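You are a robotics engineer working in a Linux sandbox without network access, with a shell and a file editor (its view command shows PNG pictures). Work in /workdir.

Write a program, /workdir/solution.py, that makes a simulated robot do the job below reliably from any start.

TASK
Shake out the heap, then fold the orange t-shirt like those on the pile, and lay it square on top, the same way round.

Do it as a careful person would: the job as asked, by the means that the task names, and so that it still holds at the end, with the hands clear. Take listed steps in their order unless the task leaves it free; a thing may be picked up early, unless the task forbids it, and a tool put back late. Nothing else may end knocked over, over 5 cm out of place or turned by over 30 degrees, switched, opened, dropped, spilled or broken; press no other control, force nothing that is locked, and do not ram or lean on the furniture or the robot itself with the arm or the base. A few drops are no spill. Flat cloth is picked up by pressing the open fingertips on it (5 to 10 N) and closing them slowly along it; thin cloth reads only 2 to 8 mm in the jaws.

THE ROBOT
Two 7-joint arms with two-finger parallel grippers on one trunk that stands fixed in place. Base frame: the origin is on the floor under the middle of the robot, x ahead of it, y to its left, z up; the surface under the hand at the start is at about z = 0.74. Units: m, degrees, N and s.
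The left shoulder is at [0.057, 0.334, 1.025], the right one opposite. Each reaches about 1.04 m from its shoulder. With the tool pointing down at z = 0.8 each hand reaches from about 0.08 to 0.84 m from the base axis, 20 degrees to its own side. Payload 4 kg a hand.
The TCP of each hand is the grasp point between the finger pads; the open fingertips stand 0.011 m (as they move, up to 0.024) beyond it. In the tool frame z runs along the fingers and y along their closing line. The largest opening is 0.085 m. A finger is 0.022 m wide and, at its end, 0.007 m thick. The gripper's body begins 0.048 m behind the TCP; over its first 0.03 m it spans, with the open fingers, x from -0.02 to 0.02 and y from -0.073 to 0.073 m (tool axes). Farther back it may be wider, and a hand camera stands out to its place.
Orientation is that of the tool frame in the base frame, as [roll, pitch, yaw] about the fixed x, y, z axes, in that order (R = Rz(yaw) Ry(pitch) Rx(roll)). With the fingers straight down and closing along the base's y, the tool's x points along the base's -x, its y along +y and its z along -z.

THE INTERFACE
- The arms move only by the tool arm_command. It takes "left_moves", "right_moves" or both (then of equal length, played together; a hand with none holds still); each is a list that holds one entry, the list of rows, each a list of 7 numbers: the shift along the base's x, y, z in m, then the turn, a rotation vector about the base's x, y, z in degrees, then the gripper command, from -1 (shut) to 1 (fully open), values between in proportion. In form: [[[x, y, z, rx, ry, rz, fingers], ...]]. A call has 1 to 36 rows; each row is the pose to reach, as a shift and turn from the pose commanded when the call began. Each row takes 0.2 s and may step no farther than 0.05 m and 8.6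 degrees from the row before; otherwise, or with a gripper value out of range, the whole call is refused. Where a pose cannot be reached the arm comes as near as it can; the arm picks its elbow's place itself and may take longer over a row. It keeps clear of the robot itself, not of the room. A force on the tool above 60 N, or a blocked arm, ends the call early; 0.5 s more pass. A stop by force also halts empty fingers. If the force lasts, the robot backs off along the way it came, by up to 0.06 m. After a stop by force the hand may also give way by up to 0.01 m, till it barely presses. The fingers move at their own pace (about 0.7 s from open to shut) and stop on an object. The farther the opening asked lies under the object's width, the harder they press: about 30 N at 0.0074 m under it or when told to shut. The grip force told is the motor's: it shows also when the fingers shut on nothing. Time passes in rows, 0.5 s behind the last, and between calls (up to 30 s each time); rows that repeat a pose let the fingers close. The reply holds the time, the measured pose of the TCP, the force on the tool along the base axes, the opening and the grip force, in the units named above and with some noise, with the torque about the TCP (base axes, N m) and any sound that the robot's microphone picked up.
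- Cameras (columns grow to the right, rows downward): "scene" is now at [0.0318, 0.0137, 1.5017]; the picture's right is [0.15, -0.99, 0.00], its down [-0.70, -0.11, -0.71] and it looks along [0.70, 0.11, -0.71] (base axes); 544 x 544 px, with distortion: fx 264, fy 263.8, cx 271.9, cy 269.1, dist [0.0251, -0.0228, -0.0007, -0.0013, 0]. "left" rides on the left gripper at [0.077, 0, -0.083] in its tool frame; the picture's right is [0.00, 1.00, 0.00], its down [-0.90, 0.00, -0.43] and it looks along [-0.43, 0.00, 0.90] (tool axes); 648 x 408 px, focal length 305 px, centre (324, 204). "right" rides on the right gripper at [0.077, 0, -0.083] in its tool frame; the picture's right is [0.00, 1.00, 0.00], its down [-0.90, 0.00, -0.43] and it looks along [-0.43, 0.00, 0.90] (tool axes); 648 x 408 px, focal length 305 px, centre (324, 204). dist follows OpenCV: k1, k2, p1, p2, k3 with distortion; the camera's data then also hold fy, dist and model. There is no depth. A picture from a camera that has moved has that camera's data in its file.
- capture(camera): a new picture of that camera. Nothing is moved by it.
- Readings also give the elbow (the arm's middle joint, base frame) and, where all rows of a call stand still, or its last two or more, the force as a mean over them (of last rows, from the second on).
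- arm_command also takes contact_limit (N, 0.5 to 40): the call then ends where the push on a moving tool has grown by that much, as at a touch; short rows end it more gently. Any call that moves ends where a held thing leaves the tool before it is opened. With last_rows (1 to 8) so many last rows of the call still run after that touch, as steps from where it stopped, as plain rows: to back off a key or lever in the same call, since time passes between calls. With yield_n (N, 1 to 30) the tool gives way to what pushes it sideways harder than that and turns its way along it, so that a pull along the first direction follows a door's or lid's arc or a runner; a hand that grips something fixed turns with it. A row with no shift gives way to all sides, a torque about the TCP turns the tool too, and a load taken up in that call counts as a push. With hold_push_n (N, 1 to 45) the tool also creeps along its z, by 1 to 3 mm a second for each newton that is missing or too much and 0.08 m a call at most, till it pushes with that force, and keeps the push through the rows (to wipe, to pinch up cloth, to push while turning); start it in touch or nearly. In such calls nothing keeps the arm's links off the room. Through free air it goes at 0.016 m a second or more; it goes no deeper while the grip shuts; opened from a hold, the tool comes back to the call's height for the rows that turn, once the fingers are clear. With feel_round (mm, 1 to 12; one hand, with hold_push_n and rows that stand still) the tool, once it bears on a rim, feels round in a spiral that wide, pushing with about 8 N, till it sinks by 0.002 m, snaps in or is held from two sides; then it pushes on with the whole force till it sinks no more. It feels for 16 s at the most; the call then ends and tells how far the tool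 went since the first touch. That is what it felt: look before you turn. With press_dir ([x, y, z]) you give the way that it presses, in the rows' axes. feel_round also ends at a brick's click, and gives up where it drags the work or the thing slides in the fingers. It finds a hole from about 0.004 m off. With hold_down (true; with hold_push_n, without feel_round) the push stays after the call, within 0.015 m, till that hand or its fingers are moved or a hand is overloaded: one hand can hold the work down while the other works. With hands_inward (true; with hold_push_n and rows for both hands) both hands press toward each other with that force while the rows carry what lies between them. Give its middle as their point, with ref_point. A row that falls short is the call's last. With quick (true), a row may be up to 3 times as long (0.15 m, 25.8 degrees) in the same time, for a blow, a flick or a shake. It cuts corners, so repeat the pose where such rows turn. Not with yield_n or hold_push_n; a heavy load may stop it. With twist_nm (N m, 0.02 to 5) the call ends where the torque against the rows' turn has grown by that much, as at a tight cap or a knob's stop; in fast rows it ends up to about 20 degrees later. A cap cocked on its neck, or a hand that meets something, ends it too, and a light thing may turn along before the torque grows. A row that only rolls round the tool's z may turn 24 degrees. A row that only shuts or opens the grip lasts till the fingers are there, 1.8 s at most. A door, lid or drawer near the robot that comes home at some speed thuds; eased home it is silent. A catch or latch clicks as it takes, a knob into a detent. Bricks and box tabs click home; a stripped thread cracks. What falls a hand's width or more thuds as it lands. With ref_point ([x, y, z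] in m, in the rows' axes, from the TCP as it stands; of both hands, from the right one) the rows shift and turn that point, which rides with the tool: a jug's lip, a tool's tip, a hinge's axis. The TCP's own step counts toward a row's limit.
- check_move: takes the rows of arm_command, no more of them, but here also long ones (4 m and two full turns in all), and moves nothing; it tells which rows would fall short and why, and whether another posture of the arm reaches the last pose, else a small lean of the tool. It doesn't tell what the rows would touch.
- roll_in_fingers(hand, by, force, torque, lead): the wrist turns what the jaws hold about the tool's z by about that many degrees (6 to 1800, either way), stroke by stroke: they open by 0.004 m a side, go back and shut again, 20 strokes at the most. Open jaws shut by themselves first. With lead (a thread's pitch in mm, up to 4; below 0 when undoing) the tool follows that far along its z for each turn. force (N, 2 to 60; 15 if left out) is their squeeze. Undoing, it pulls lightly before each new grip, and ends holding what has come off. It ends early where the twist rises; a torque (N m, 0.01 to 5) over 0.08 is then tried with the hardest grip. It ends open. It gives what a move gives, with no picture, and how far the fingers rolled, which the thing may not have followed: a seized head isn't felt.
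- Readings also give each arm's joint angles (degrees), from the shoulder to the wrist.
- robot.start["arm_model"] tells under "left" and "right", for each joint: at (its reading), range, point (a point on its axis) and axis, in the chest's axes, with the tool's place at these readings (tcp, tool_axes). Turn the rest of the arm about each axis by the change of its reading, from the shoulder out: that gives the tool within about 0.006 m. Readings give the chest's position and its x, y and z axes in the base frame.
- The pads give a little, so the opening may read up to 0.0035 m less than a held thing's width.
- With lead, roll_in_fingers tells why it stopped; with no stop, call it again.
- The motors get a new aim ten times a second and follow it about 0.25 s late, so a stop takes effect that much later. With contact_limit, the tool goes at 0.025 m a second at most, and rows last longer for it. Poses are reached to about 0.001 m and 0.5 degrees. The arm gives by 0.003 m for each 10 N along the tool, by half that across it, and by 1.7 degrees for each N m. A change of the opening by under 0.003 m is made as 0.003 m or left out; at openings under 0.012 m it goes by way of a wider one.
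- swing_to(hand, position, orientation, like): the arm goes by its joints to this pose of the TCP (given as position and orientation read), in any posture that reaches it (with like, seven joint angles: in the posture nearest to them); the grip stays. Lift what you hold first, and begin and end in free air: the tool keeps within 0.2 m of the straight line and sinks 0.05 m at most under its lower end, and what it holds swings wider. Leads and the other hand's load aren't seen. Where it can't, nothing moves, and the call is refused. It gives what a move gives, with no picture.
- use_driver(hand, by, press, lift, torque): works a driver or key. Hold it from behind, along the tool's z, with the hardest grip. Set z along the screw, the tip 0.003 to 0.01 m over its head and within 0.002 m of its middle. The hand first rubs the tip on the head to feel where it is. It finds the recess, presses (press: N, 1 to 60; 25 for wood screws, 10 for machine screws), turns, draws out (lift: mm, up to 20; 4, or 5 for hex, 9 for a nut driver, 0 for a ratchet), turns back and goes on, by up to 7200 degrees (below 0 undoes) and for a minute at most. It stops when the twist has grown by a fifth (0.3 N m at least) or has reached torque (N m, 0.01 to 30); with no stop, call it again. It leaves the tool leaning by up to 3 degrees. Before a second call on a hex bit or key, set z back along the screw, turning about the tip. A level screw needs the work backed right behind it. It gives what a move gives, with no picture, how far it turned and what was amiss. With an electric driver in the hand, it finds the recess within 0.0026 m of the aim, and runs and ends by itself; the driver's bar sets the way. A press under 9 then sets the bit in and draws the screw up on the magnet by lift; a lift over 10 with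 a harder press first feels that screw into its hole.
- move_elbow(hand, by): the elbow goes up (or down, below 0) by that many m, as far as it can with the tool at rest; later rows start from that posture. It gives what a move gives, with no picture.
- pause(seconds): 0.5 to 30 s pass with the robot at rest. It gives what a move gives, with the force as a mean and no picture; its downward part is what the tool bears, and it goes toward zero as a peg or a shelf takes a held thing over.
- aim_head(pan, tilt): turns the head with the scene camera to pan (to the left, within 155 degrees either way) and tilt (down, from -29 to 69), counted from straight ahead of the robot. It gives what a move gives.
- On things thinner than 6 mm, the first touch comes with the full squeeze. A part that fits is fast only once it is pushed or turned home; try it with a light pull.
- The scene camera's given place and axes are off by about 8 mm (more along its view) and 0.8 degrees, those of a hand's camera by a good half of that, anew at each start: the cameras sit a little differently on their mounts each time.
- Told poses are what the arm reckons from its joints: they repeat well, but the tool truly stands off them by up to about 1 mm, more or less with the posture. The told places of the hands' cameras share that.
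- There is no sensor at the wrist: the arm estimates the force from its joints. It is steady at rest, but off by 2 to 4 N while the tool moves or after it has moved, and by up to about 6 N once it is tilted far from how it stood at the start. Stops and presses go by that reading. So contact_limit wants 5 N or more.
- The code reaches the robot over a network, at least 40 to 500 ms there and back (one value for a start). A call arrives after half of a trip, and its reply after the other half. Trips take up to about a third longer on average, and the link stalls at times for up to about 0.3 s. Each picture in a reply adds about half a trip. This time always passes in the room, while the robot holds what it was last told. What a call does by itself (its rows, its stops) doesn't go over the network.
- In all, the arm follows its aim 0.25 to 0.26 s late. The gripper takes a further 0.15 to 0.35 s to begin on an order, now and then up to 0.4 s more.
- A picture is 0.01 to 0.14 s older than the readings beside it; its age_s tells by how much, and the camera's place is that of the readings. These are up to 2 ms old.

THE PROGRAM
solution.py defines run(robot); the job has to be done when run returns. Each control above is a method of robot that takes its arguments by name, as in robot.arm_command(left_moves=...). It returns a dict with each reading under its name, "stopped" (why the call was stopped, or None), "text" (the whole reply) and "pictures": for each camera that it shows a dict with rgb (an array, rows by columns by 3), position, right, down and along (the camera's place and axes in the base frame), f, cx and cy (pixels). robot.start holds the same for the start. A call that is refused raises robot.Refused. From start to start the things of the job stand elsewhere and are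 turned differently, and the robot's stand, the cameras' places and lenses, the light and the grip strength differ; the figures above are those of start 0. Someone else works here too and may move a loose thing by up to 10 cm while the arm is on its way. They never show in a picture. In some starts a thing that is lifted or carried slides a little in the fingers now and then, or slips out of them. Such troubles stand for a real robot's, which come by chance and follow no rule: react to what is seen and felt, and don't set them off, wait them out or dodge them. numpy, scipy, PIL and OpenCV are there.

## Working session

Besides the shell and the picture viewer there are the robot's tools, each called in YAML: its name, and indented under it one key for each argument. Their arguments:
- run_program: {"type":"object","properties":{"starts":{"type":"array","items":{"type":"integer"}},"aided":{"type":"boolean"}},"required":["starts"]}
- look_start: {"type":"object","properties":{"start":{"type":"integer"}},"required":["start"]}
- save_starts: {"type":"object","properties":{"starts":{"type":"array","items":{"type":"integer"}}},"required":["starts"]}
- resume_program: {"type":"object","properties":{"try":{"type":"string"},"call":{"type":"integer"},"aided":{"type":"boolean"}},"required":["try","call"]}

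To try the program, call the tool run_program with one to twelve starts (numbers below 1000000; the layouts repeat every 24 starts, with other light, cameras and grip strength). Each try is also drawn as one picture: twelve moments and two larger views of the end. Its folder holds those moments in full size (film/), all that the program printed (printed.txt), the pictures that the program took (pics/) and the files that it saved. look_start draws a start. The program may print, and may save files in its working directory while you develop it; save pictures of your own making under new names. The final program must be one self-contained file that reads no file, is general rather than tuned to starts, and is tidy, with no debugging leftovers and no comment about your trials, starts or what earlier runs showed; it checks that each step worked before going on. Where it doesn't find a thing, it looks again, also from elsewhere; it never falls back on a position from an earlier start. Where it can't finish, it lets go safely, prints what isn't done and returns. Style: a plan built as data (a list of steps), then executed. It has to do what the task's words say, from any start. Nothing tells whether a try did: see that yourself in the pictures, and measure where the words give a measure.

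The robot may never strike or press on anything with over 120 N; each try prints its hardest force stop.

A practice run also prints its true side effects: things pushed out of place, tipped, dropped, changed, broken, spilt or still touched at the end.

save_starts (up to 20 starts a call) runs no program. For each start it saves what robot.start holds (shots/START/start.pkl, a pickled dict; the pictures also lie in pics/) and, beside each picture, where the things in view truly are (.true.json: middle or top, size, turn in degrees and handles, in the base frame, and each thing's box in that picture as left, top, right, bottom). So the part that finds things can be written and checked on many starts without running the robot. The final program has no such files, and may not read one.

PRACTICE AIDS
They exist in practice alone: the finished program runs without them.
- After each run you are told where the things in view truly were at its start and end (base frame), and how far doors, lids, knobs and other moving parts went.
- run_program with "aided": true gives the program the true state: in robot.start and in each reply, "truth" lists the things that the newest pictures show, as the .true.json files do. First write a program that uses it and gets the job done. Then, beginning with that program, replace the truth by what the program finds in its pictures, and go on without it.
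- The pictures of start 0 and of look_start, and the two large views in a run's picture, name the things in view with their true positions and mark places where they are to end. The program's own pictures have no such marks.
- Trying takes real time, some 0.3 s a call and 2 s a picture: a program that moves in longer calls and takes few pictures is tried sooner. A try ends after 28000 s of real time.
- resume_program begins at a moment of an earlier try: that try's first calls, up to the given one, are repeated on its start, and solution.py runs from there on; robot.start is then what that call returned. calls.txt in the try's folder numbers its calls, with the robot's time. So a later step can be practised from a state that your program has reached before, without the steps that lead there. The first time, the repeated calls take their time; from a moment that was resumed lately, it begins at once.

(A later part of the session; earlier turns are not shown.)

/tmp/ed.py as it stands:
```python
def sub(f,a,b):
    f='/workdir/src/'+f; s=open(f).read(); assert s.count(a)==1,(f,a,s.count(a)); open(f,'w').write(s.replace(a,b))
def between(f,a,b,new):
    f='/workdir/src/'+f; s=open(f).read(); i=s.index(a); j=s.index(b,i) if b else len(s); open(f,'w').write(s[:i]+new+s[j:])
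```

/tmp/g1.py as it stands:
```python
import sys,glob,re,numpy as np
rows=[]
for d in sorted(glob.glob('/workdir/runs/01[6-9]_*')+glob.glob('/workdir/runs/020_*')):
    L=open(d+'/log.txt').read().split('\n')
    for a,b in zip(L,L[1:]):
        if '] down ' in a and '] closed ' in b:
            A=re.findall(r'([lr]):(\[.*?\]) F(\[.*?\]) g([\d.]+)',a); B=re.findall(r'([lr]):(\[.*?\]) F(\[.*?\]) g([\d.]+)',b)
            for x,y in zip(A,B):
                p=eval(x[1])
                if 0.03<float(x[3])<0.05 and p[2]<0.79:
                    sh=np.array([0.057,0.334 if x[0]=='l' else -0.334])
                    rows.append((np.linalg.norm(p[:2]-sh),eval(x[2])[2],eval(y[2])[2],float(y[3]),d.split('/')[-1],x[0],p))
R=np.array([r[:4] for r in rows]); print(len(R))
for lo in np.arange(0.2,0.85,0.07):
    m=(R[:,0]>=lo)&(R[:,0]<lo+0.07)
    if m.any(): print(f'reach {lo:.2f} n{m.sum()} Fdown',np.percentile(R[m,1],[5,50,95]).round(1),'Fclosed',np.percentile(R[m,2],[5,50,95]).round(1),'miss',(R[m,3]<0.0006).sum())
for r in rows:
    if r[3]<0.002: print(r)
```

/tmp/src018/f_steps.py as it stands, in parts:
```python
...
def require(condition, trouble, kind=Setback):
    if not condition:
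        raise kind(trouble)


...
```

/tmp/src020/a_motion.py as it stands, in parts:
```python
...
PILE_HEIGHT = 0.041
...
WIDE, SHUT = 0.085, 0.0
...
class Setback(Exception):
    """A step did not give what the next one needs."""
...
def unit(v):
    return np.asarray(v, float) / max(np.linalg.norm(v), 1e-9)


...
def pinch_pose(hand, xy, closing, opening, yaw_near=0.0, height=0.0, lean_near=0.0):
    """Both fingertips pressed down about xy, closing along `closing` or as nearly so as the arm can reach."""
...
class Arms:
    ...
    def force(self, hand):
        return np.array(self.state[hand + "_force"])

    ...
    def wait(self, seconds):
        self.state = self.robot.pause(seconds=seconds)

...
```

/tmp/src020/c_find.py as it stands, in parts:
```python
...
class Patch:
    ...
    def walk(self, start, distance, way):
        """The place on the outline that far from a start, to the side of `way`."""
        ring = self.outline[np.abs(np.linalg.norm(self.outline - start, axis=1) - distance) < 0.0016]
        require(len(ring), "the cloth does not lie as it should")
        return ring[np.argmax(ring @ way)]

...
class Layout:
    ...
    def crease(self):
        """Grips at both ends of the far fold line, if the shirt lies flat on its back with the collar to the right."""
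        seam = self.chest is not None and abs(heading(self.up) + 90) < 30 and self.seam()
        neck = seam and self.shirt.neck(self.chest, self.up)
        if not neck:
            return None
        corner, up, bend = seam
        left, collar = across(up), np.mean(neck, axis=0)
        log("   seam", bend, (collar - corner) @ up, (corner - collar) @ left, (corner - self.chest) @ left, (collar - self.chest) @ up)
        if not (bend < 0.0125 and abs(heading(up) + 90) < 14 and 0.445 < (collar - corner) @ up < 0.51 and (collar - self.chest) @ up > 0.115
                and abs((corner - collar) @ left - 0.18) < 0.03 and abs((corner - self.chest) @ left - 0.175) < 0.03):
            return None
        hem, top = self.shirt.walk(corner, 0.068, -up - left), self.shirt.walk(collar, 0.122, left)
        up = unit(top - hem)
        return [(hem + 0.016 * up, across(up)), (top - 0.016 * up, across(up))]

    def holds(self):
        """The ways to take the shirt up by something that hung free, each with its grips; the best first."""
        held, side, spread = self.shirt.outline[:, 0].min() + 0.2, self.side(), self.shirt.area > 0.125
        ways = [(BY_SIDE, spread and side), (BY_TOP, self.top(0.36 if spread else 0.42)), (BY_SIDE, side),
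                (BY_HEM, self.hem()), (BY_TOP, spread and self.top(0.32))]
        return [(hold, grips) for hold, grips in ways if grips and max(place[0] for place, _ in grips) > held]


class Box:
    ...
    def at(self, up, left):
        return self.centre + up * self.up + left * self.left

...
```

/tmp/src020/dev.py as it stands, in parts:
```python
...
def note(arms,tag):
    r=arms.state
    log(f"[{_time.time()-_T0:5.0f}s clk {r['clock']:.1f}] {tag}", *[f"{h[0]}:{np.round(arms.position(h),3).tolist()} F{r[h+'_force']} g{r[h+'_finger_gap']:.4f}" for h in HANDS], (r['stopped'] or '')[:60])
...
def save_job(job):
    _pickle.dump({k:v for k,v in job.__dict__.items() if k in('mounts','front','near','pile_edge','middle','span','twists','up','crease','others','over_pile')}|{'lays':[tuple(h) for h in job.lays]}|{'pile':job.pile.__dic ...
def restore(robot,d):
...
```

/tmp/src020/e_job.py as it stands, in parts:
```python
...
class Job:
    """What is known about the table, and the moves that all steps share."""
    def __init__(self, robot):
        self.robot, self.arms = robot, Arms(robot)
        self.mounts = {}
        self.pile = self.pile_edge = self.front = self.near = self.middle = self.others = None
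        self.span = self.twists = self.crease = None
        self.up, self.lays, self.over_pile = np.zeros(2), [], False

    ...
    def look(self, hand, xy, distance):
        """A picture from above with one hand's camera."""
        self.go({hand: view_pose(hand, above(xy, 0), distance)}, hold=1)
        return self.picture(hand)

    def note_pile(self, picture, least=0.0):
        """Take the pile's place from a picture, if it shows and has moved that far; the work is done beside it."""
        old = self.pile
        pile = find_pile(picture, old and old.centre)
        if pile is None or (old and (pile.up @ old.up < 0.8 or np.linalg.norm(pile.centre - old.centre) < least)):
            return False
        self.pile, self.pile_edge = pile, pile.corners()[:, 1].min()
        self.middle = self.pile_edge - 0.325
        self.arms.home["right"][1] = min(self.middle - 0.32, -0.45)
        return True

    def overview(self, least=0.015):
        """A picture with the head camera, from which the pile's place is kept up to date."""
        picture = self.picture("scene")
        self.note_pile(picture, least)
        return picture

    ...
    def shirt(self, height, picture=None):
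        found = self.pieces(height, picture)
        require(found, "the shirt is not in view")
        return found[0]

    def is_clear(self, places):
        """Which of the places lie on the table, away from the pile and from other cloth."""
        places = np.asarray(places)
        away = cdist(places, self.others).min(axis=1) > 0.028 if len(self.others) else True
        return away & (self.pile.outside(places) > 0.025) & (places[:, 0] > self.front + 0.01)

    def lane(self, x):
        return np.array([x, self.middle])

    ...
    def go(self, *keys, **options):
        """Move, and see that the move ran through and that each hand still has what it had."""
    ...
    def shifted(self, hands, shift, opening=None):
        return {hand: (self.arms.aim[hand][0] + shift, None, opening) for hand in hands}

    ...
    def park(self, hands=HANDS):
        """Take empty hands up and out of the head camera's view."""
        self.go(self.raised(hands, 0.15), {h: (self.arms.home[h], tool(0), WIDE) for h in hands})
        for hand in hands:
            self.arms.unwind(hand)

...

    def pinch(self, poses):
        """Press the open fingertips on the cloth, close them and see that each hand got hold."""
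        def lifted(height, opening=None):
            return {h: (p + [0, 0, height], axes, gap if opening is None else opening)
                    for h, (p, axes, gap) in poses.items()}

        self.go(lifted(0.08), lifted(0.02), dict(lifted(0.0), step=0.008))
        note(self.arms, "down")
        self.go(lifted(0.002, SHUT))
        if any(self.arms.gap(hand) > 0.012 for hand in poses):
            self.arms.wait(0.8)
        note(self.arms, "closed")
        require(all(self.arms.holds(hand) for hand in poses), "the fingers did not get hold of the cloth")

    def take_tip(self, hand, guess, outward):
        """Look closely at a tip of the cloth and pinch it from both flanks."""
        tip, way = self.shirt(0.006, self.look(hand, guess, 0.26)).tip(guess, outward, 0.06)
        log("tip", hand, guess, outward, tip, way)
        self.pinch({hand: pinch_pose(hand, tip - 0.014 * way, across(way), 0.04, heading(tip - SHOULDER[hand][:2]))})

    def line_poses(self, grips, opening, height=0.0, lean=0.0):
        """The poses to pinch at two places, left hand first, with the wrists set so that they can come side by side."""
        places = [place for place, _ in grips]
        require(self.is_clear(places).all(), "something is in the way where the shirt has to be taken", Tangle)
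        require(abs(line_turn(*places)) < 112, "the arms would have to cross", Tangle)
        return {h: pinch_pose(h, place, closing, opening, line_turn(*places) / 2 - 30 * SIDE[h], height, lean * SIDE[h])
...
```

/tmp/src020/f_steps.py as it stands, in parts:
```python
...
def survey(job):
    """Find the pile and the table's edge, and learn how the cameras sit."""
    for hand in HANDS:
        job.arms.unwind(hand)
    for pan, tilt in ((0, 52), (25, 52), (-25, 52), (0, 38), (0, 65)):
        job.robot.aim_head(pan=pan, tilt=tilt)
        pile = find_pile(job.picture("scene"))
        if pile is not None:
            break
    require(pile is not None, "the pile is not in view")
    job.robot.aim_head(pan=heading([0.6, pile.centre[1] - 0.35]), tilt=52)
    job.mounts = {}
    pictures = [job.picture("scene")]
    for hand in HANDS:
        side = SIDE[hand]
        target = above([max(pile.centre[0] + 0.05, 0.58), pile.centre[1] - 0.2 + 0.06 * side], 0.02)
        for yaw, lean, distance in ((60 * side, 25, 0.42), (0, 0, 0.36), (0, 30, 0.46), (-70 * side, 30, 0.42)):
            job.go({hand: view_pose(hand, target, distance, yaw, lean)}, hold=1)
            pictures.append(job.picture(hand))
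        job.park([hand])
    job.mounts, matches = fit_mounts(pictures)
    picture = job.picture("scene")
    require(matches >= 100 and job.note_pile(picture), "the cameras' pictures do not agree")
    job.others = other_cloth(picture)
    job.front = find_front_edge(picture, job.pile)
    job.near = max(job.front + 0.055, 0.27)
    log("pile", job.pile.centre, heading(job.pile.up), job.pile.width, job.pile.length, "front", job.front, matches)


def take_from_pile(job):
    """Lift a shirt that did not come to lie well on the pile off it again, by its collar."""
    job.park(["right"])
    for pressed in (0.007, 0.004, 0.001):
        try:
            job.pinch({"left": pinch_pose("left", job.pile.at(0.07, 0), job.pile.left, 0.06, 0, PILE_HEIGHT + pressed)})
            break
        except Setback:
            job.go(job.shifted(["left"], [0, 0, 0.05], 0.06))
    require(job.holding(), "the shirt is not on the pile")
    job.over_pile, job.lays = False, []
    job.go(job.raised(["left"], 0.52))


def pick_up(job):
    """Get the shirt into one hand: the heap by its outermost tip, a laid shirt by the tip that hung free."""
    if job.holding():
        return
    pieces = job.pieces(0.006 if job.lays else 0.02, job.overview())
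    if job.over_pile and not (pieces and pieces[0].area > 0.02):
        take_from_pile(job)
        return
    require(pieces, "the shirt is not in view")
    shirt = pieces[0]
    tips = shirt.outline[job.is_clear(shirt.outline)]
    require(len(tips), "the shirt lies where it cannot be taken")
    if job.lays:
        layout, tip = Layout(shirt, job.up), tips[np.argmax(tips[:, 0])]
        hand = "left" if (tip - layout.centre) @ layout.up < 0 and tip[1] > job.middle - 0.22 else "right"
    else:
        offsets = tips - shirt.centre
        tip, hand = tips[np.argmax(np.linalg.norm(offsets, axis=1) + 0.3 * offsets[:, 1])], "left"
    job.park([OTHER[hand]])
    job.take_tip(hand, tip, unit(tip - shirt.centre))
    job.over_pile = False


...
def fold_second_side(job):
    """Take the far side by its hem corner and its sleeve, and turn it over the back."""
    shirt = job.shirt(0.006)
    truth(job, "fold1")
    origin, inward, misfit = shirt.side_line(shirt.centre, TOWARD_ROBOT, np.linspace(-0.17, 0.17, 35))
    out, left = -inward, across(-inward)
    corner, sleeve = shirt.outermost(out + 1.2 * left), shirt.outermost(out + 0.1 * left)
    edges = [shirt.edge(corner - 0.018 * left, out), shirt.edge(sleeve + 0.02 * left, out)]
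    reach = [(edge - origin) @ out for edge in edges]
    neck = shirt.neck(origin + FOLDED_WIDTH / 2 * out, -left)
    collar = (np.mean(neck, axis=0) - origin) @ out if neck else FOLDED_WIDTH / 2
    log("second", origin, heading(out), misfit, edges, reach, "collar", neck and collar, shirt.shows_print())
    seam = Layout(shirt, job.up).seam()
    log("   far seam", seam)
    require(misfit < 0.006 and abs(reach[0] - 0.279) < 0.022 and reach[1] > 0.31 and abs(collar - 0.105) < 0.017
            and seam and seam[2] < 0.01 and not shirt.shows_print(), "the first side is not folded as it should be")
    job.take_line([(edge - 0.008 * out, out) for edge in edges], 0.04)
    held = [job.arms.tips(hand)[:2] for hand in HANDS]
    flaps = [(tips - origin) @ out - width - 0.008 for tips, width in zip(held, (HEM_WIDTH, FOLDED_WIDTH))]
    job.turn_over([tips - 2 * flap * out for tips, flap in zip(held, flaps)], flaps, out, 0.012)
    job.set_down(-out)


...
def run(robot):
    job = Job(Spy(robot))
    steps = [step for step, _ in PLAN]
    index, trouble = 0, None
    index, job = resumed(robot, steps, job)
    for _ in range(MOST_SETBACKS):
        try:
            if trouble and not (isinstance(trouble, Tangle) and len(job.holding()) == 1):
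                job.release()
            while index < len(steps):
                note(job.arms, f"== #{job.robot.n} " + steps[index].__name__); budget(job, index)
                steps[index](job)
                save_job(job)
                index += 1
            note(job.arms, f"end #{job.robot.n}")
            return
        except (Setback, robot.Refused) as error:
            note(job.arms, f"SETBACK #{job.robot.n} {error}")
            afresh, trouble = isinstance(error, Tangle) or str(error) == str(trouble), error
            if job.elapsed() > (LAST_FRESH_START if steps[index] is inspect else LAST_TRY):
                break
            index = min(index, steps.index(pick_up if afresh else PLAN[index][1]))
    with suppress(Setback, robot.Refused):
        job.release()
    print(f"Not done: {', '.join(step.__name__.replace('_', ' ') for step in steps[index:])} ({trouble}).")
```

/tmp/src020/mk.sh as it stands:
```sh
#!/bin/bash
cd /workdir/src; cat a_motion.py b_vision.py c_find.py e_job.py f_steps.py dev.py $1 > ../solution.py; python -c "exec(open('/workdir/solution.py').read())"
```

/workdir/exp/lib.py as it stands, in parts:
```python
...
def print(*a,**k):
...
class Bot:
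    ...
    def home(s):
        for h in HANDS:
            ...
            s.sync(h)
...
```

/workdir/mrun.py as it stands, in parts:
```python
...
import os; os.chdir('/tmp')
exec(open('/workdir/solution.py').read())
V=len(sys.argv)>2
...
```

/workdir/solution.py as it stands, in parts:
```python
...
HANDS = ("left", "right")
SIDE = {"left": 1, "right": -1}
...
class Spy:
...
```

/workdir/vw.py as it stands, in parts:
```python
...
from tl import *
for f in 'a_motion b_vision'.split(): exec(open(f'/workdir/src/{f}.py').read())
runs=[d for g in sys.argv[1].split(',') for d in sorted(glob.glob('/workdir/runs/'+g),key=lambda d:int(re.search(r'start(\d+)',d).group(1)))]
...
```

```bash
cd /workdir; for f in runs/01[5-9]_*/log.txt; do if grep -A12 "close4" $f | grep -q pick_up; then echo $f; grep -A12 "close4" $f | grep -v "^    T" | cut -c1-220| head -12; fi; done; python /tmp/g1.py
```

```text
runs/019_start11/log.txt
[ 3747s clk 298.6] #127 pic31 close4 l:[0.51, 0.328, 1.062] F[0.5, 2.7, 0.6] g0.0853 r:[0.5, -0.449, 1.031] F[-1.8, 1.0, -0.6] g0.0853 
inspect 0.2090 0.2356 0.0074 0.0103 -0.0272 0.0042
[ 3750s clk 300.1] SETBACK #128 FORCED redo l:[0.499, 0.45, 1.03] F[2.0, 1.0, -1.8] g0.0853 r:[0.5, -0.449, 1.031] F[-1.0, 1.1, -0.4] g0.0853 
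[ 3757s clk 304.3] == #131 pick_up l:[0.499, 0.45, 1.03] F[-0.9, -0.6, 2.0] g0.0853 r:[0.5, -0.45, 1.031] F[-0.7, 0.3, -0.2] g0.0853 
[ 3790s clk 307.9] down l:[0.594, 0.324, 0.808] F[1.2, 0.4, 5.6] g0.0609 r:[0.5, -0.45, 1.031] F[-0.4, -0.3, -0.6] g0.0853 
[ 3864s clk 310.6] closed l:[0.594, 0.324, 0.81] F[0.4, 0.4, 4.8] g0.0043 r:[0.5, -0.45, 1.031] F[-0.4, -0.2, -0.6] g0.0853 
[ 3926s clk 313.6] == #137 shake_out l:[0.585, 0.325, 1.259] F[0.7, 0.7, -0.8] g0.0043 r:[0.5, -0.45, 1.031] F[-0.6, -0.6, -0.7] g0.0853 
[ 4129s clk 326.1] #142 pic33 trail l:[0.551, 0.259, 1.004] F[0.4, 1.5, -1.9] g0.0043 r:[0.5, -0.45, 1.031] F[-1.1, 1.1, -0.5] g0.0853 
tip right [ 0.492 -0.062] [-0.1836 -0.983 ] [ 0.494  -0.0613] [-0.0132 -0.9999]
[ 4225s clk 333.1] down l:[0.551, 0.258, 1.004] F[0.5, 1.6, -1.9] g0.0043 r:[0.494, -0.047, 0.762] F[-0.9, 0.8, 0.2] g0.0403 
[ 4255s clk 335.3] closed l:[0.551, 0.258, 1.004] F[0.4, 1.6, -1.8] g0.0043 r:[0.493, -0.047, 0.764] F[-2.5, -0.5, -0.2] g0.0035 
runs/019_start12/log.txt
[ 3592s clk 301.6] #128 pic31 close4 l:[0.437, 0.297, 1.061] F[-0.2, 0.4, 0.3] g0.0851 r:[0.5, -0.457, 1.03] F[-0.5, 1.9, -0.2] g0.0851 
inspect 0.1993 0.2428 0.0111 0.0121 -0.0203 -0.0006
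[ 3594s clk 303.2] SETBACK #129 FORCED redo l:[0.501, 0.451, 1.029] F[0.6, 1.0, 1.9] g0.0851 r:[0.5, -0.458, 1.03] F[-0.5, 1.5, -0.6] g0.0851 
[ 3599s clk 306.7] == #132 pick_up l:[0.501, 0.452, 1.029] F[-0.5, -1.4, 1.5] g0.0851 r:[0.5, -0.458, 1.03] F[-1.6, 1.8, -0.7] g0.0851 
[ 3625s clk 310.4] down l:[0.522, 0.294, 0.808] F[-0.6, 1.0, 8.3] g0.0608 r:[0.5, -0.458, 1.03] F[-1.5, 1.3, -0.5] g0.0851 
[ 3678s clk 312.4] closed l:[0.522, 0.294, 0.811] F[-1.3, 1.8, 11.2] g0.0112 r:[0.5, -0.458, 1.03] F[-1.6, 1.3, -0.6] g0.0851 
[ 3747s clk 315.9] == #137 shake_out l:[0.513, 0.295, 1.257] F[0.3, 0.2, 0.7] g0.0065 r:[0.5, -0.458, 1.03] F[-1.5, 1.6, -0.7] g0.0851 
[ 3953s clk 328.0] #142 pic33 trail l:[0.5, 0.229, 1.003] F[0.2, 0.5, 1.1] g0.0059 r:[0.5, -0.457, 1.03] F[-1.5, 0.8, -1.2] g0.0851 
tip right [ 0.412 -0.076] [-0.2783 -0.9605] [ 0.429  -0.0793] [-0.1221 -0.9925]
[ 4081s clk 334.9] down l:[0.5, 0.229, 1.003] F[-1.0, 0.5, 1.0] g0.0059 r:[0.432, -0.065, 0.764] F[-1.2, 0.8, 5.7] g0.0400 
[ 4104s clk 336.2] closed l:[0.5, 0.229, 1.003] F[-0.9, 0.3, 0.8] g0.0059 r:[0.431, -0.065, 0.766] F[-0.1, 1.4, 4.4] g0.0056 
runs/019_start7/log.txt
[ 4285s clk 336.0] #140 pic35 close4 l:[0.46, 0.188, 1.061] F[-0.7, 0.9, 0.6] g0.0852 r:[0.499, -0.562, 1.03] F[-2.2, -0.1, -0.4] g0.0852 
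inspect 0.2326 0.2445 0.0096 0.0295 -0.0267 -0.0130
[ 4289s clk 338.2] SETBACK #141 FORCED redo l:[0.501, 0.451, 1.029] F[-2.1, 0.7, 1.2] g0.0852 r:[0.499, -0.562, 1.03] F[-1.4, 1.0, 0.6] g0.0852 
[ 4295s clk 342.0] == #144 pick_up l:[0.501, 0.451, 1.03] F[-1.1, 1.7, 2.3] g0.0852 r:[0.5, -0.562, 1.03] F[-1.1, 0.0, 1.3] g0.0852 
[ 4326s clk 346.3] down l:[0.544, 0.186, 0.806] F[-2.0, -0.5, 4.0] g0.0603 r:[0.5, -0.562, 1.03] F[-0.9, 0.1, 1.5] g0.0852 
[ 4419s clk 349.1] closed l:[0.544, 0.186, 0.81] F[-3.3, -0.5, 6.9] g0.0048 r:[0.5, -0.562, 1.03] F[-1.0, 0.2, 1.6] g0.0852 
[ 4504s clk 352.1] == #150 shake_out l:[0.536, 0.189, 1.258] F[-0.7, 0.4, 1.0] g0.0048 r:[0.5, -0.561, 1.03] F[-1.0, 0.5, 0.9] g0.0852 
[ 4775s clk 365.8] #155 pic37 trail l:[0.553, 0.124, 1.003] F[-0.4, -0.4, 0.6] g0.0045 r:[0.5, -0.562, 1.03] F[-1.7, 0.7, 1.8] g0.0852 
[ 4848s clk 370.4] SETBACK #156 the right hand fell short l:[0.554, 0.124, 1.004] F[-0.8, 1.7, -0.2] g0.0045 r:[0.67, 0.05, 0.907] F[-1.8, 0.6, -0.2] g0.0852 
[ 4919s clk 385.4] == #162 pick_up l:[0.5, 0.45, 1.03] F[-1.6, 1.2, 0.0] g0.0852 r:[0.5, -0.562, 1.03] F[-0.7, 0.3, -0.3] g0.0852 
tip left [0.652 0.198] [0.5479 0.8366] [0.619  0.1742] [0.4669 0.8843]
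912
reach 0.20 n24 Fdown [ 2.4  6.6 11.9] Fclosed [ 0.9  5.4 11.5] miss 1
reach 0.27 n32 Fdown [ 1.9  7.7 13.2] Fclosed [ 1.7  7.8 13. ] miss 0
reach 0.34 n66 Fdown [ 3.   7.8 12.7] Fclosed [-0.9  6.9 12.6] miss 0
reach 0.41 n81 Fdown [ 2.4  7.2 11.4] Fclosed [ 1.8  6.7 12.1] miss 0
reach 0.48 n146 Fdown [ 3.3  6.8 10.5] Fclosed [ 1.9  5.7 10.1] miss 2
reach 0.55 n232 Fdown [ 3.1  6.  10. ] Fclosed [2.1 5.1 8.9] miss 0
reach 0.62 n193 Fdown [2.5 5.4 8.7] Fclosed [1.7 4.5 7.9] miss 0
reach 0.69 n86 Fdown [1.1 4.8 7.7] Fclosed [0.7 4.1 6.9] miss 2
reach 0.76 n31 Fdown [-0.   3.9  5.8] Fclosed [-0.3  3.   4.9] miss 2
reach 0.83 n13 Fdown [-1.8  3.2  4.9] Fclosed [-2.3  1.8  4.4] miss 0
(np.float64(0.427907700328003), 4.3, 6.3, 0.0015, '016_start23', 'l', [0.306, -0.014, 0.764])
(np.float64(0.40992804246599185), 5.4, -1.2, 0.0017, '017_start14', 'l', [0.286, -0.006, 0.764])
(np.float64(0.38371994996351183), 4.8, 2.4, 0.0015, '017_start21', 'l', [0.382, 0.13, 0.767])
(np.float64(0.42343004144722657), 10.4, 9.1, 0.0015, '018_start21', 'l', [0.42, 0.116, 0.769])
(np.float64(0.8804981544557603), -4.3, -5.3, 0.0015, '018_start22', 'l', [0.668, -0.3, 0.764])
(np.float64(0.6538516651351436), 4.9, 1.6, 0.0015, '018_start8', 'r', [0.698, -0.205, 0.762])
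(np.float64(0.6029593684486542), 3.7, 4.4, 0.0019, '019_start6', 'l', [0.611, 0.096, 0.765])
(np.float64(0.7879904821760222), -0.5, -1.4, 0.0, '020_start24', 'l', [0.762, -0.018, 0.765])
(np.float64(0.7853254102599763), 0.4, 1.2, 0.0, '020_start24', 'l', [0.757, -0.022, 0.765])
(np.float64(0.24313165157996192), 9.4, 7.8, 0.0, '020_start24', 'r', [0.3, -0.342, 0.766])
(np.float64(0.2364148895480147), 9.5, 6.0, 0.0013, '020_start24', 'r', [0.293, -0.348, 0.768])
(np.float64(0.6912134257955352), 26.0, 20.0, 0.0, '020_start28', 'r', [0.637, 0.042, 0.782])
(np.float64(0.6178106506042121), 2.7, 1.5, 0.0019, '020_start29', 'l', [0.63, 0.103, 0.764])
(np.float64(0.6141148101128974), 3.0, 1.7, 0.0019, '020_start29', 'r', [0.661, -0.223, 0.762])
(np.float64(0.7492723136483824), 3.4, 3.0, 0.0, '020_start29', 'r', [0.672, 0.094, 0.766])
(np.float64(0.51621410286818), 7.2, 5.2, 0.0019, '020_start29', 'r', [0.566, -0.248, 0.765])
(np.float64(0.5340936247513164), 6.2, 4.0, 0.0016, '020_start29', 'r', [0.587, -0.268, 0.765])
(np.float64(0.19400257730246784), 13.2, 11.3, 0.0016, '020_start29', 'r', [0.251, -0.333, 0.767])
(np.float64(0.539708254522756), 1.5, 0.0, 0.0, '020_start29', 'r', [0.594, -0.28, 0.762])
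(np.float64(0.541798855665089), 2.3, 1.0, 0.0, '020_start29', 'r', [0.596, -0.279, 0.762])
(np.float64(0.6057392178157197), 5.0, 4.4, 0.0017, '020_start37', 'r', [0.575, -0.02, 0.768])
(np.float64(0.6688019138728596), -0.5, -1.7, 0.0019, '020_start45', 'r', [0.721, -0.254, 0.762])
(np.float64(0.6356256760075067), 3.4, 3.7, 0.0019, '020_start45', 'l', [0.661, 0.136, 0.764])
(np.float64(0.664675860852491), 1.7, 2.3, 0.0019, '020_start45', 'r', [0.712, -0.221, 0.764])
(np.float64(0.40336831804196027), 4.4, 1.9, 0.0019, '020_start45', 'l', [0.402, 0.125, 0.767])
```

```bash
cd /workdir; cat > /tmp/e21.py <<'E'
exec(open('/tmp/ed.py').read())
sub('c_find.py','self.shirt.walk(collar, 0.122, left)','self.shirt.walk(collar, 0.114, left)')
sub('f_steps.py','abs(collar - 0.105) < 0.017','abs(collar - 0.102) < 0.022')
between('e_job.py','    def pinch(self, poses):','    def take_tip(','''    def pinch(self, poses):
        """Press the open fingertips on the cloth and close them; a hand that missed tries again a little farther in."""
        def lifted(height):
            return {h: (p + [0, 0, height], axes, gap) for h, (p, axes, gap) in poses.items()}

        approach = [lifted(0.08), lifted(0.02)]
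        for _ in range(3):
            self.go(*approach, dict(lifted(0.0), step=0.008))
            note(self.arms, "down")
            firmer = {h: np.clip(0.0004 * (6 - self.arms.force(h)[2]), 0, 0.0025) for h in poses}
            self.go({h: (p + [0, 0, 0.002 - firmer[h]], axes, SHUT) for h, (p, axes, _) in poses.items()})
            if any(self.arms.gap(hand) > 0.012 for hand in poses):
                self.arms.wait(0.8)
            note(self.arms, "closed")
            poses = {h: (p + [*0.009 * unit(self.cloth - p[:2]), -0.001], axes, gap)
                     for h, (p, axes, gap) in poses.items() if not self.arms.holds(h)}
            if not poses:
                return
            note(self.arms, "== #0 MISS")
            self.go(self.shifted(poses, [0, 0, 0.025]))
            self.go(lifted(0.025))
            approach = [lifted(0.016)]
        raise Setback("the fingers did not get hold of the cloth")

''')
sub('e_job.py','''        self.span = self.twists = self.crease = None
''','''        self.cloth = self.span = self.twists = self.crease = None
''')
sub('e_job.py','''        require(found, "the shirt is not in view")
        return found[0]''','''        require(found, "the shirt is not in view")
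        self.cloth = found[0].centre
        return found[0]''')
sub('e_job.py','''        self.pile = self.pile_edge = self.front = self.near = self.middle = self.others = None
''','''        self.pile = self.pile_edge = self.front = self.near = self.others = None
        self.middle = np.inf
''')
sub('e_job.py','''        self.middle = self.pile_edge - 0.325
        self.arms.home["right"][1] = min(self.middle - 0.32, -0.45)
        return True
''','''        self.keep_right_of(self.pile_edge - 0.325)
        return True

    def keep_right_of(self, y):
        """Move the lane in which the shirt is laid out, if it lies to the left of y."""
        self.middle = min(self.middle, y)
        self.arms.home["right"][1] = min(self.middle - 0.32, -0.45)
''')
sub('f_steps.py','''    job.near = max(job.front + 0.055, 0.27)
''','''    job.near = max(job.front + 0.055, 0.27)
    x, y = job.others.T
    bound = y[(y < job.middle) & (np.abs(x - job.front - 0.29) < 0.26)].max(initial=-np.inf)
    job.keep_right_of(max(bound + 0.24, job.middle - 0.04))
''')
between('f_steps.py','    for pressed in (0.007, 0.004, 0.001):','    job.over_pile, job.lays = False','''    job.cloth = job.pile.centre
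    job.pinch({"left": pinch_pose("left", job.pile.at(0.07, 0), job.pile.left, 0.06, 0, PILE_HEIGHT + 0.007)})
''')
sub('dev.py',"'crease','others','over_pile')","'crease','others','over_pile','cloth')")
E
python /tmp/e21.py; src/mk.sh t2.py; cat mock.py | head -80; cat /tmp/v11.py
```

```text
import numpy as np, sys
sys.path.insert(0,'/workdir')
from kin import M, CH, S, fk as _fk, ik
from scipy.spatial.transform import Rotation as Rot
def rod(a,t):
    K=np.array([[0,-a[2],a[1]],[a[2],0,-a[0]],[-a[1],a[0],0]]); return np.eye(3)+np.sin(t)*K+(1-np.cos(t))*K@K
MM={h:{k:np.array(v,float) for k,v in M[h].items() if k in('point','axis','at','tcp','tool_axes','range')} for h in('left','right')}
def fkj(h,q):
    m=MM[h]; R=np.eye(3); t=np.zeros(3); P=[];A=[]
    for i in range(7):
        p=m['point'][i]; P.append(R@p+t+CH); A.append(R@m['axis'][i])
        Ri=rod(m['axis'][i]/np.linalg.norm(m['axis'][i]),np.radians(q[i]-m['at'][i])); t=t+R@(p-Ri@p); R=R@Ri
    x=R@m['tcp']+t+CH; P=np.array(P);A=np.array(A)
    return x,R@m['tool_axes'].T,P,np.vstack([np.cross(A,x-P).T,A.T])
def track(h,q,p,R):
    lo,hi=MM[h]['range'].T; q=q.copy()
    for it in range(30):
        x,Q,P,J=fkj(h,q); e=np.r_[p-x,Rot.from_matrix(R@Q.T).as_rotvec()]
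        if np.linalg.norm(e)<3e-4: break
        d=J.T@np.linalg.solve(J@J.T+2e-4*np.eye(6),e); d*=min(1,0.06/np.abs(d).max())
        q=np.clip(q+np.degrees(d),lo,hi)
    return q,np.linalg.norm(e[:3]),P,x,Q
class Mock:
    class Refused(Exception): pass
    def __init__(s):
        s.q={h:np.array(S[h+'_joint angles'],float) for h in('left','right')}; s.g={h:0.085 for h in s.q}; s.clock=0; s.reset(); s.start=s.reply()
    def reset(s): s.lo={h:np.full(7,999.) for h in s.q}; s.hi={h:np.full(7,-999.) for h in s.q}; s.err=0; s.near=9; s.rad=9
    def reply(s):
        r={'clock':s.clock,'stopped':None,'text':''}
        for h,q in s.q.items():
            x,Q,P,J=fkj(h,q); r[h+'_position']=x; r[h+'_orientation']=Rot.from_matrix(Q).as_euler('xyz',degrees=True); r[h+'_force']=[0,0,0]
            r[h+'_finger_gap']=max(s.g[h],0.003); r[h+'_joint angles']=q.copy(); r[h+'_elbow']=P[3]
        return r
    def body(s,h):
        x,Q,P,J=fkj(h,s.q[h]); z=Q[:,2]
        pts=[(p,0.047) for a,b in((P[1],P[3]),(P[3],P[5]),(P[5],x-0.1*z)) for p in np.linspace(a,b,8)]
        pts+=[(x-0.063*z+k*Q[:,1],0.022) for k in(-.05,0,.05)]+[(x+Q@[0.077,k,-0.095],0.02) for k in (-.03,0,.03)]+[(x,0.015)]
        return np.array([p for p,r in pts]),np.array([r for p,r in pts])
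    def arm_command(s,left_moves=None,right_moves=None,**k):
        mv={h:m[0] for h,m in(('left',left_moves),('right',right_moves)) if m}; o={h:fkj(h,s.q[h])[:2] for h in mv}
        for i in range(len(next(iter(mv.values())))):
            for h in mv:
                r=mv[h][i]; s.q[h],e,*_=track(h,s.q[h],o[h][0]+r[:3],Rot.from_rotvec(r[3:6],degrees=True).as_matrix()@o[h][1]); s.g[h]=(r[6]+1)/2*0.085
                if e>0.01 and s.err<=0.01: print('   short',h,np.round(o[h][0]+r[:3],2),np.round(s.q[h]),np.round((Rot.from_rotvec(r[3:6],degrees=True).as_matrix()@o[h][1])[:,2],2))
                s.err=max(s.err,e); s.lo[h]=np.minimum(s.lo[h],s.q[h]); s.hi[h]=np.maximum(s.hi[h],s.q[h])
            (a,ra),(b,rb)=s.body('left'),s.body('right')
            D=np.linalg.norm(a[:,None]-b[None],axis=2)-ra[:,None]-rb[None]
            if D.min()<0.02 and s.near>=0.02: i_,j_=np.unravel_index(D.argmin(),D.shape); print('   near',i_,j_,np.round(a[-1],2),np.round(b[-1],2),np.round(a[i_],2))
            s.near=min(s.near,(np.linalg.norm(a[:,None]-b[None],axis=2)-ra[:,None]-rb[None]).min())
            s.rad=min(s.rad,np.linalg.norm(np.vstack([a,b])[:,:2],axis=1).min()); s.clock+=0.2
        s.clock+=0.7; return s.reply()
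    def swing_to(s,hand,position,orientation,like):
        s.q[hand],e=ik(hand,np.array(position),Rot.from_euler('xyz',orientation,degrees=True).as_matrix(),np.array(like,float),w=3e-3); s.clock+=3; return s.reply()
    def pause(s,seconds): return s.reply()
    def report(s,tag):
        f=lambda h:' '.join(f'{s.lo[h][i]:.0f}:{s.hi[h][i]:.0f}' for i in range(7)) if s.lo[h][0]<900 else '-'
        print(f'{tag:10s} err{s.err*1000:3.0f} near{s.near:.3f} rad{s.rad:.2f} L {f("left")} | R {f("right")}'); s.reset()
exec(open('/workdir/mrun.py').read().split('def sim')[0])
for s in (0,2,5,8,16,21):
    _,f,px,py,yaw=pickle.load(open('/workdir/layouts.pkl','rb'))[s]
    r=Mock(); job=Job(r); job.picture=lambda c:dict(S['pictures']['scene'],camera='scene'); job.others=[]
    note_pile(job,Box([px,py],direction(yaw),0.205,0.235)); job.front=f; n=job.near=max(f+0.055,0.27); m=job.middle=job.pile_edge-0.325
    for h in HANDS: job.arms.unwind(h)
    job.arms.home['right'][1]=min(m-.32,-.45); r.reset(); P=lambda x,y:np.array([n+x,m+y]); d=direction
    take_from_pile(job); r.report(f'{s} pile'); job.release(); r.reset()
    for name,hold,g in (('sideH',BY_SIDE,[(P(0.03,.15),d(45)),(P(0.43,.2),d(97))]),('crease',BY_CREASE,[(P(.27,.21),d(0)),(P(.29,-.23),d(0))])):
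        try: job.lift_and_lay(hold,g); r.report(f'{s} {name}')
        except Setback as e: print(s,name,'SETBACK',e); job.release(); r.reset()
```

```bash
cd /workdir; cat > /tmp/e22.py <<'E'
exec(open('/tmp/ed.py').read())
sub('f_steps.py','''    for pan, tilt in ((0, 52), (25, 52), (-25, 52), (0, 38), (0, 65)):
        job.robot.aim_head(pan=pan, tilt=tilt)''','''    for pan, down in ((0, 52), (25, 52), (-25, 52), (0, 38), (0, 65)):
        job.robot.aim_head(pan=pan, tilt=down)''')
sub('f_steps.py','''    pieces = job.pieces(0.006 if job.lays else 0.02, job.overview())
''','''    height = 0.006 if job.lays else 0.02
    pieces = job.pieces(height, job.overview())
''')
sub('f_steps.py','''    require(pieces, "the shirt is not in view")
    shirt = pieces[0]
''','''    shirt = pieces[0] if pieces else job.search(height)
''')
sub('e_job.py','''    def is_clear(self, places):''','''    def search(self, height):
        """Look for the shirt with the hands' cameras, where the head camera does not show it."""
        for hand in HANDS:
            found = self.pieces(height, self.look(hand, self.lane(self.near + 0.2) + [0, 0.12 * SIDE[hand]], 0.42))
            self.park([hand])
            if found:
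                return found[0]
        raise Setback("the shirt is not in view")

    def is_clear(self, places):''')
E
python /tmp/e22.py
cat > src/final.py <<'E'
import re,ast,sys
src=''.join(open(f'/workdir/src/{f}.py').read() for f in 'a_motion b_vision c_find e_job f_steps'.split())
out=[l for l in src.split('\n') if not re.match(r'\s*(log|note|snap|truth|budget|save_job)\(|\s*index, job = resumed',l)]
s='\n'.join(out).replace('Job(Spy(robot))','Job(robot)')
s=re.sub(r'([^\n])\n\n(# -----)',r'\1\n\n\n\2',s)
open('/workdir/solution.py','w').write(s)
t=ast.parse(s); ns={}; exec(s,ns)
import builtins
used={n.id for n in ast.walk(t) if isinstance(n,ast.Name) and isinstance(n.ctx,ast.Load)}|{n.attr for n in ast.walk(t) if isinstance(n,ast.Attribute) and isinstance(n.ctx,ast.Load)}
for n in ast.walk(t):
    if isinstance(n,(ast.FunctionDef,ast.ClassDef)) and n.name not in used and n.name not in('run','__init__'): print('unused def',n.name)
    if isinstance(n,ast.Attribute) and isinstance(n.ctx,ast.Store) and n.attr not in used: print('unused attr',n.attr)
    if isinstance(n,(ast.Import,ast.ImportFrom)):
        for a in n.names:
            if (a.asname or a.name) not in used: print('unused import',a.name)
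for k in ns:
    if k.isupper() and k not in used: print('unused const',k)
for f in ast.walk(t):
    if isinstance(f,ast.FunctionDef):
        st={n.id for n in ast.walk(f) if isinstance(n,ast.Name) and isinstance(n.ctx,ast.Store)}|{a.arg for n in ast.walk(f) if isinstance(n,ast.arguments) for a in n.args+n.kwonlyargs+[x for x in(n.vararg,n.kwarg) if x]}
        st|={n.name for n in ast.walk(f) if isinstance(n,(ast.FunctionDef,ast.ExceptHandler)) and n is not f and n.name}
        ld={n.id for n in ast.walk(f) if isinstance(n,ast.Name) and isinstance(n.ctx,ast.Load)}
        for k in st-ld-{'_','self'}: print('unused local',f.name,k)
        if f in t.body or any(f in getattr(c,'body',[]) for c in t.body if isinstance(c,ast.ClassDef)):
            for k in ld-st-set(ns)-set(dir(builtins)): print('UNDEFINED',f.name,k)
        for k in st&set(ns): print('shadows',f.name,k)
for i,l in enumerate(s.split('\n'),1):
    if len(l)>120: print(i,len(l),l.strip()[:150])
print(len(s.split('\n')),'lines')
E
python src/final.py
```

```text
25 129 HALF_PATTERN = np.array([[0.0, 0.18], [0.28, 0.18], [0.258, 0.235], [0.345, 0.285], [0.405, 0.18], [0.445, 0.06], [0.427, 0.03]])
32 123 # fingers lean inward, the path that lays it down (distance beyond the laying place, height), where the collar points then.
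99 126 return WRIST_NEAREST - margin < length < WRIST_FARTHEST + margin and bend < 120 + 115 * (WRIST_FARTHEST + margin - length)
403 121 turn = np.degrees(np.arctan2(back[:, 1] * ahead[:, 0] - back[:, 0] * ahead[:, 1], -np.sum(back * ahead, axis=1)))
426 128 return origin + level * outward, unit(outward - slope * across(outward)), np.abs(reach - level - slope * offsets).mean()
475 131 inside = cv2.fillPoly(np.zeros((2 * middle + 1,) * 2, np.uint8), [np.int32(np.round(PATTERN / cell + middle))[:, ::-1]], 1)
488 129 misfit += 0.15 * np.minimum(np.linalg.norm((self.chest - shirt.centre) @ basis.T + shifts - PRINT, axis=1), 0.15)
511 125 seam = np.array([self.shirt.walk(corner, distance, self.up + self.left) for distance in np.linspace(0.03, 0.18, 11)])
514 131 fits = bend < 0.032 and up @ self.up > 0.8 and 0.315 < np.linalg.norm(to_sleeve) < 0.45 and to_sleeve @ across(up) > -0.015
555 141 if not (bend < 0.0125 and abs(heading(up) + 90) < 14 and 0.445 < (collar - corner) @ up < 0.51 and (collar - self.chest) @ up > 0.115
607 122 if patch.area < 0.07 and patch.shows_print() and (near is None or np.linalg.norm(patch.centre - near) < 0.15):
812 123 return {h: grip_pose(above(middle + SIDE[h] * self.span / 2 * left, height), twist + turn, -splay * SIDE[h] * left)
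820 126 self.go(*[self.line(start + part * (end - start), low + rise * (height - low), turned + part * (turn - turned), splay)
846 121 """Release an edge that was just laid down, brush the rim that was in the jaws flat along `way`, and go clear."""
848 125 self.go(self.shifted(HANDS, [*(rim + 0.008) * way, 0]), self.shifted(HANDS, [*(rim + 0.03) * way, 0.04]), step=0.015)
863 129 key[hand] = grip_pose(above(place, part * height + 0.72 * flap * np.sin(angle)), yaw, -splay * SIDE[hand] * left)
1004 127 require(abs(strip.width - HEM_WIDTH) < 0.025 and strip.length > 0.42, "the sides are not folded as they should be", Tangle)
1011 121 job.go(*[job.shifted(HANDS, [*(-part * pull * up), height]) for part, height in ((0.3, 0.1), (1, 0.18))], step=0.025)
1018 126 job.turn_over([place + aside + (fold + flap - place @ up) * up for place, flap in zip(hem, flaps)], flaps, -up, 0.018, 15)
1034 121 return job.line(job.pile.at(0.04 - FOLDED_LENGTH / 2 + along, 0), PILE_HEIGHT + height, heading(job.pile.up), 15)
1049 126 tops = [p for p in patches(top_view(picture, PILE_HEIGHT + 0.012), least=0.02, sever=0.006) if pile.outside(p.centre) < 0]
1094 lines
```

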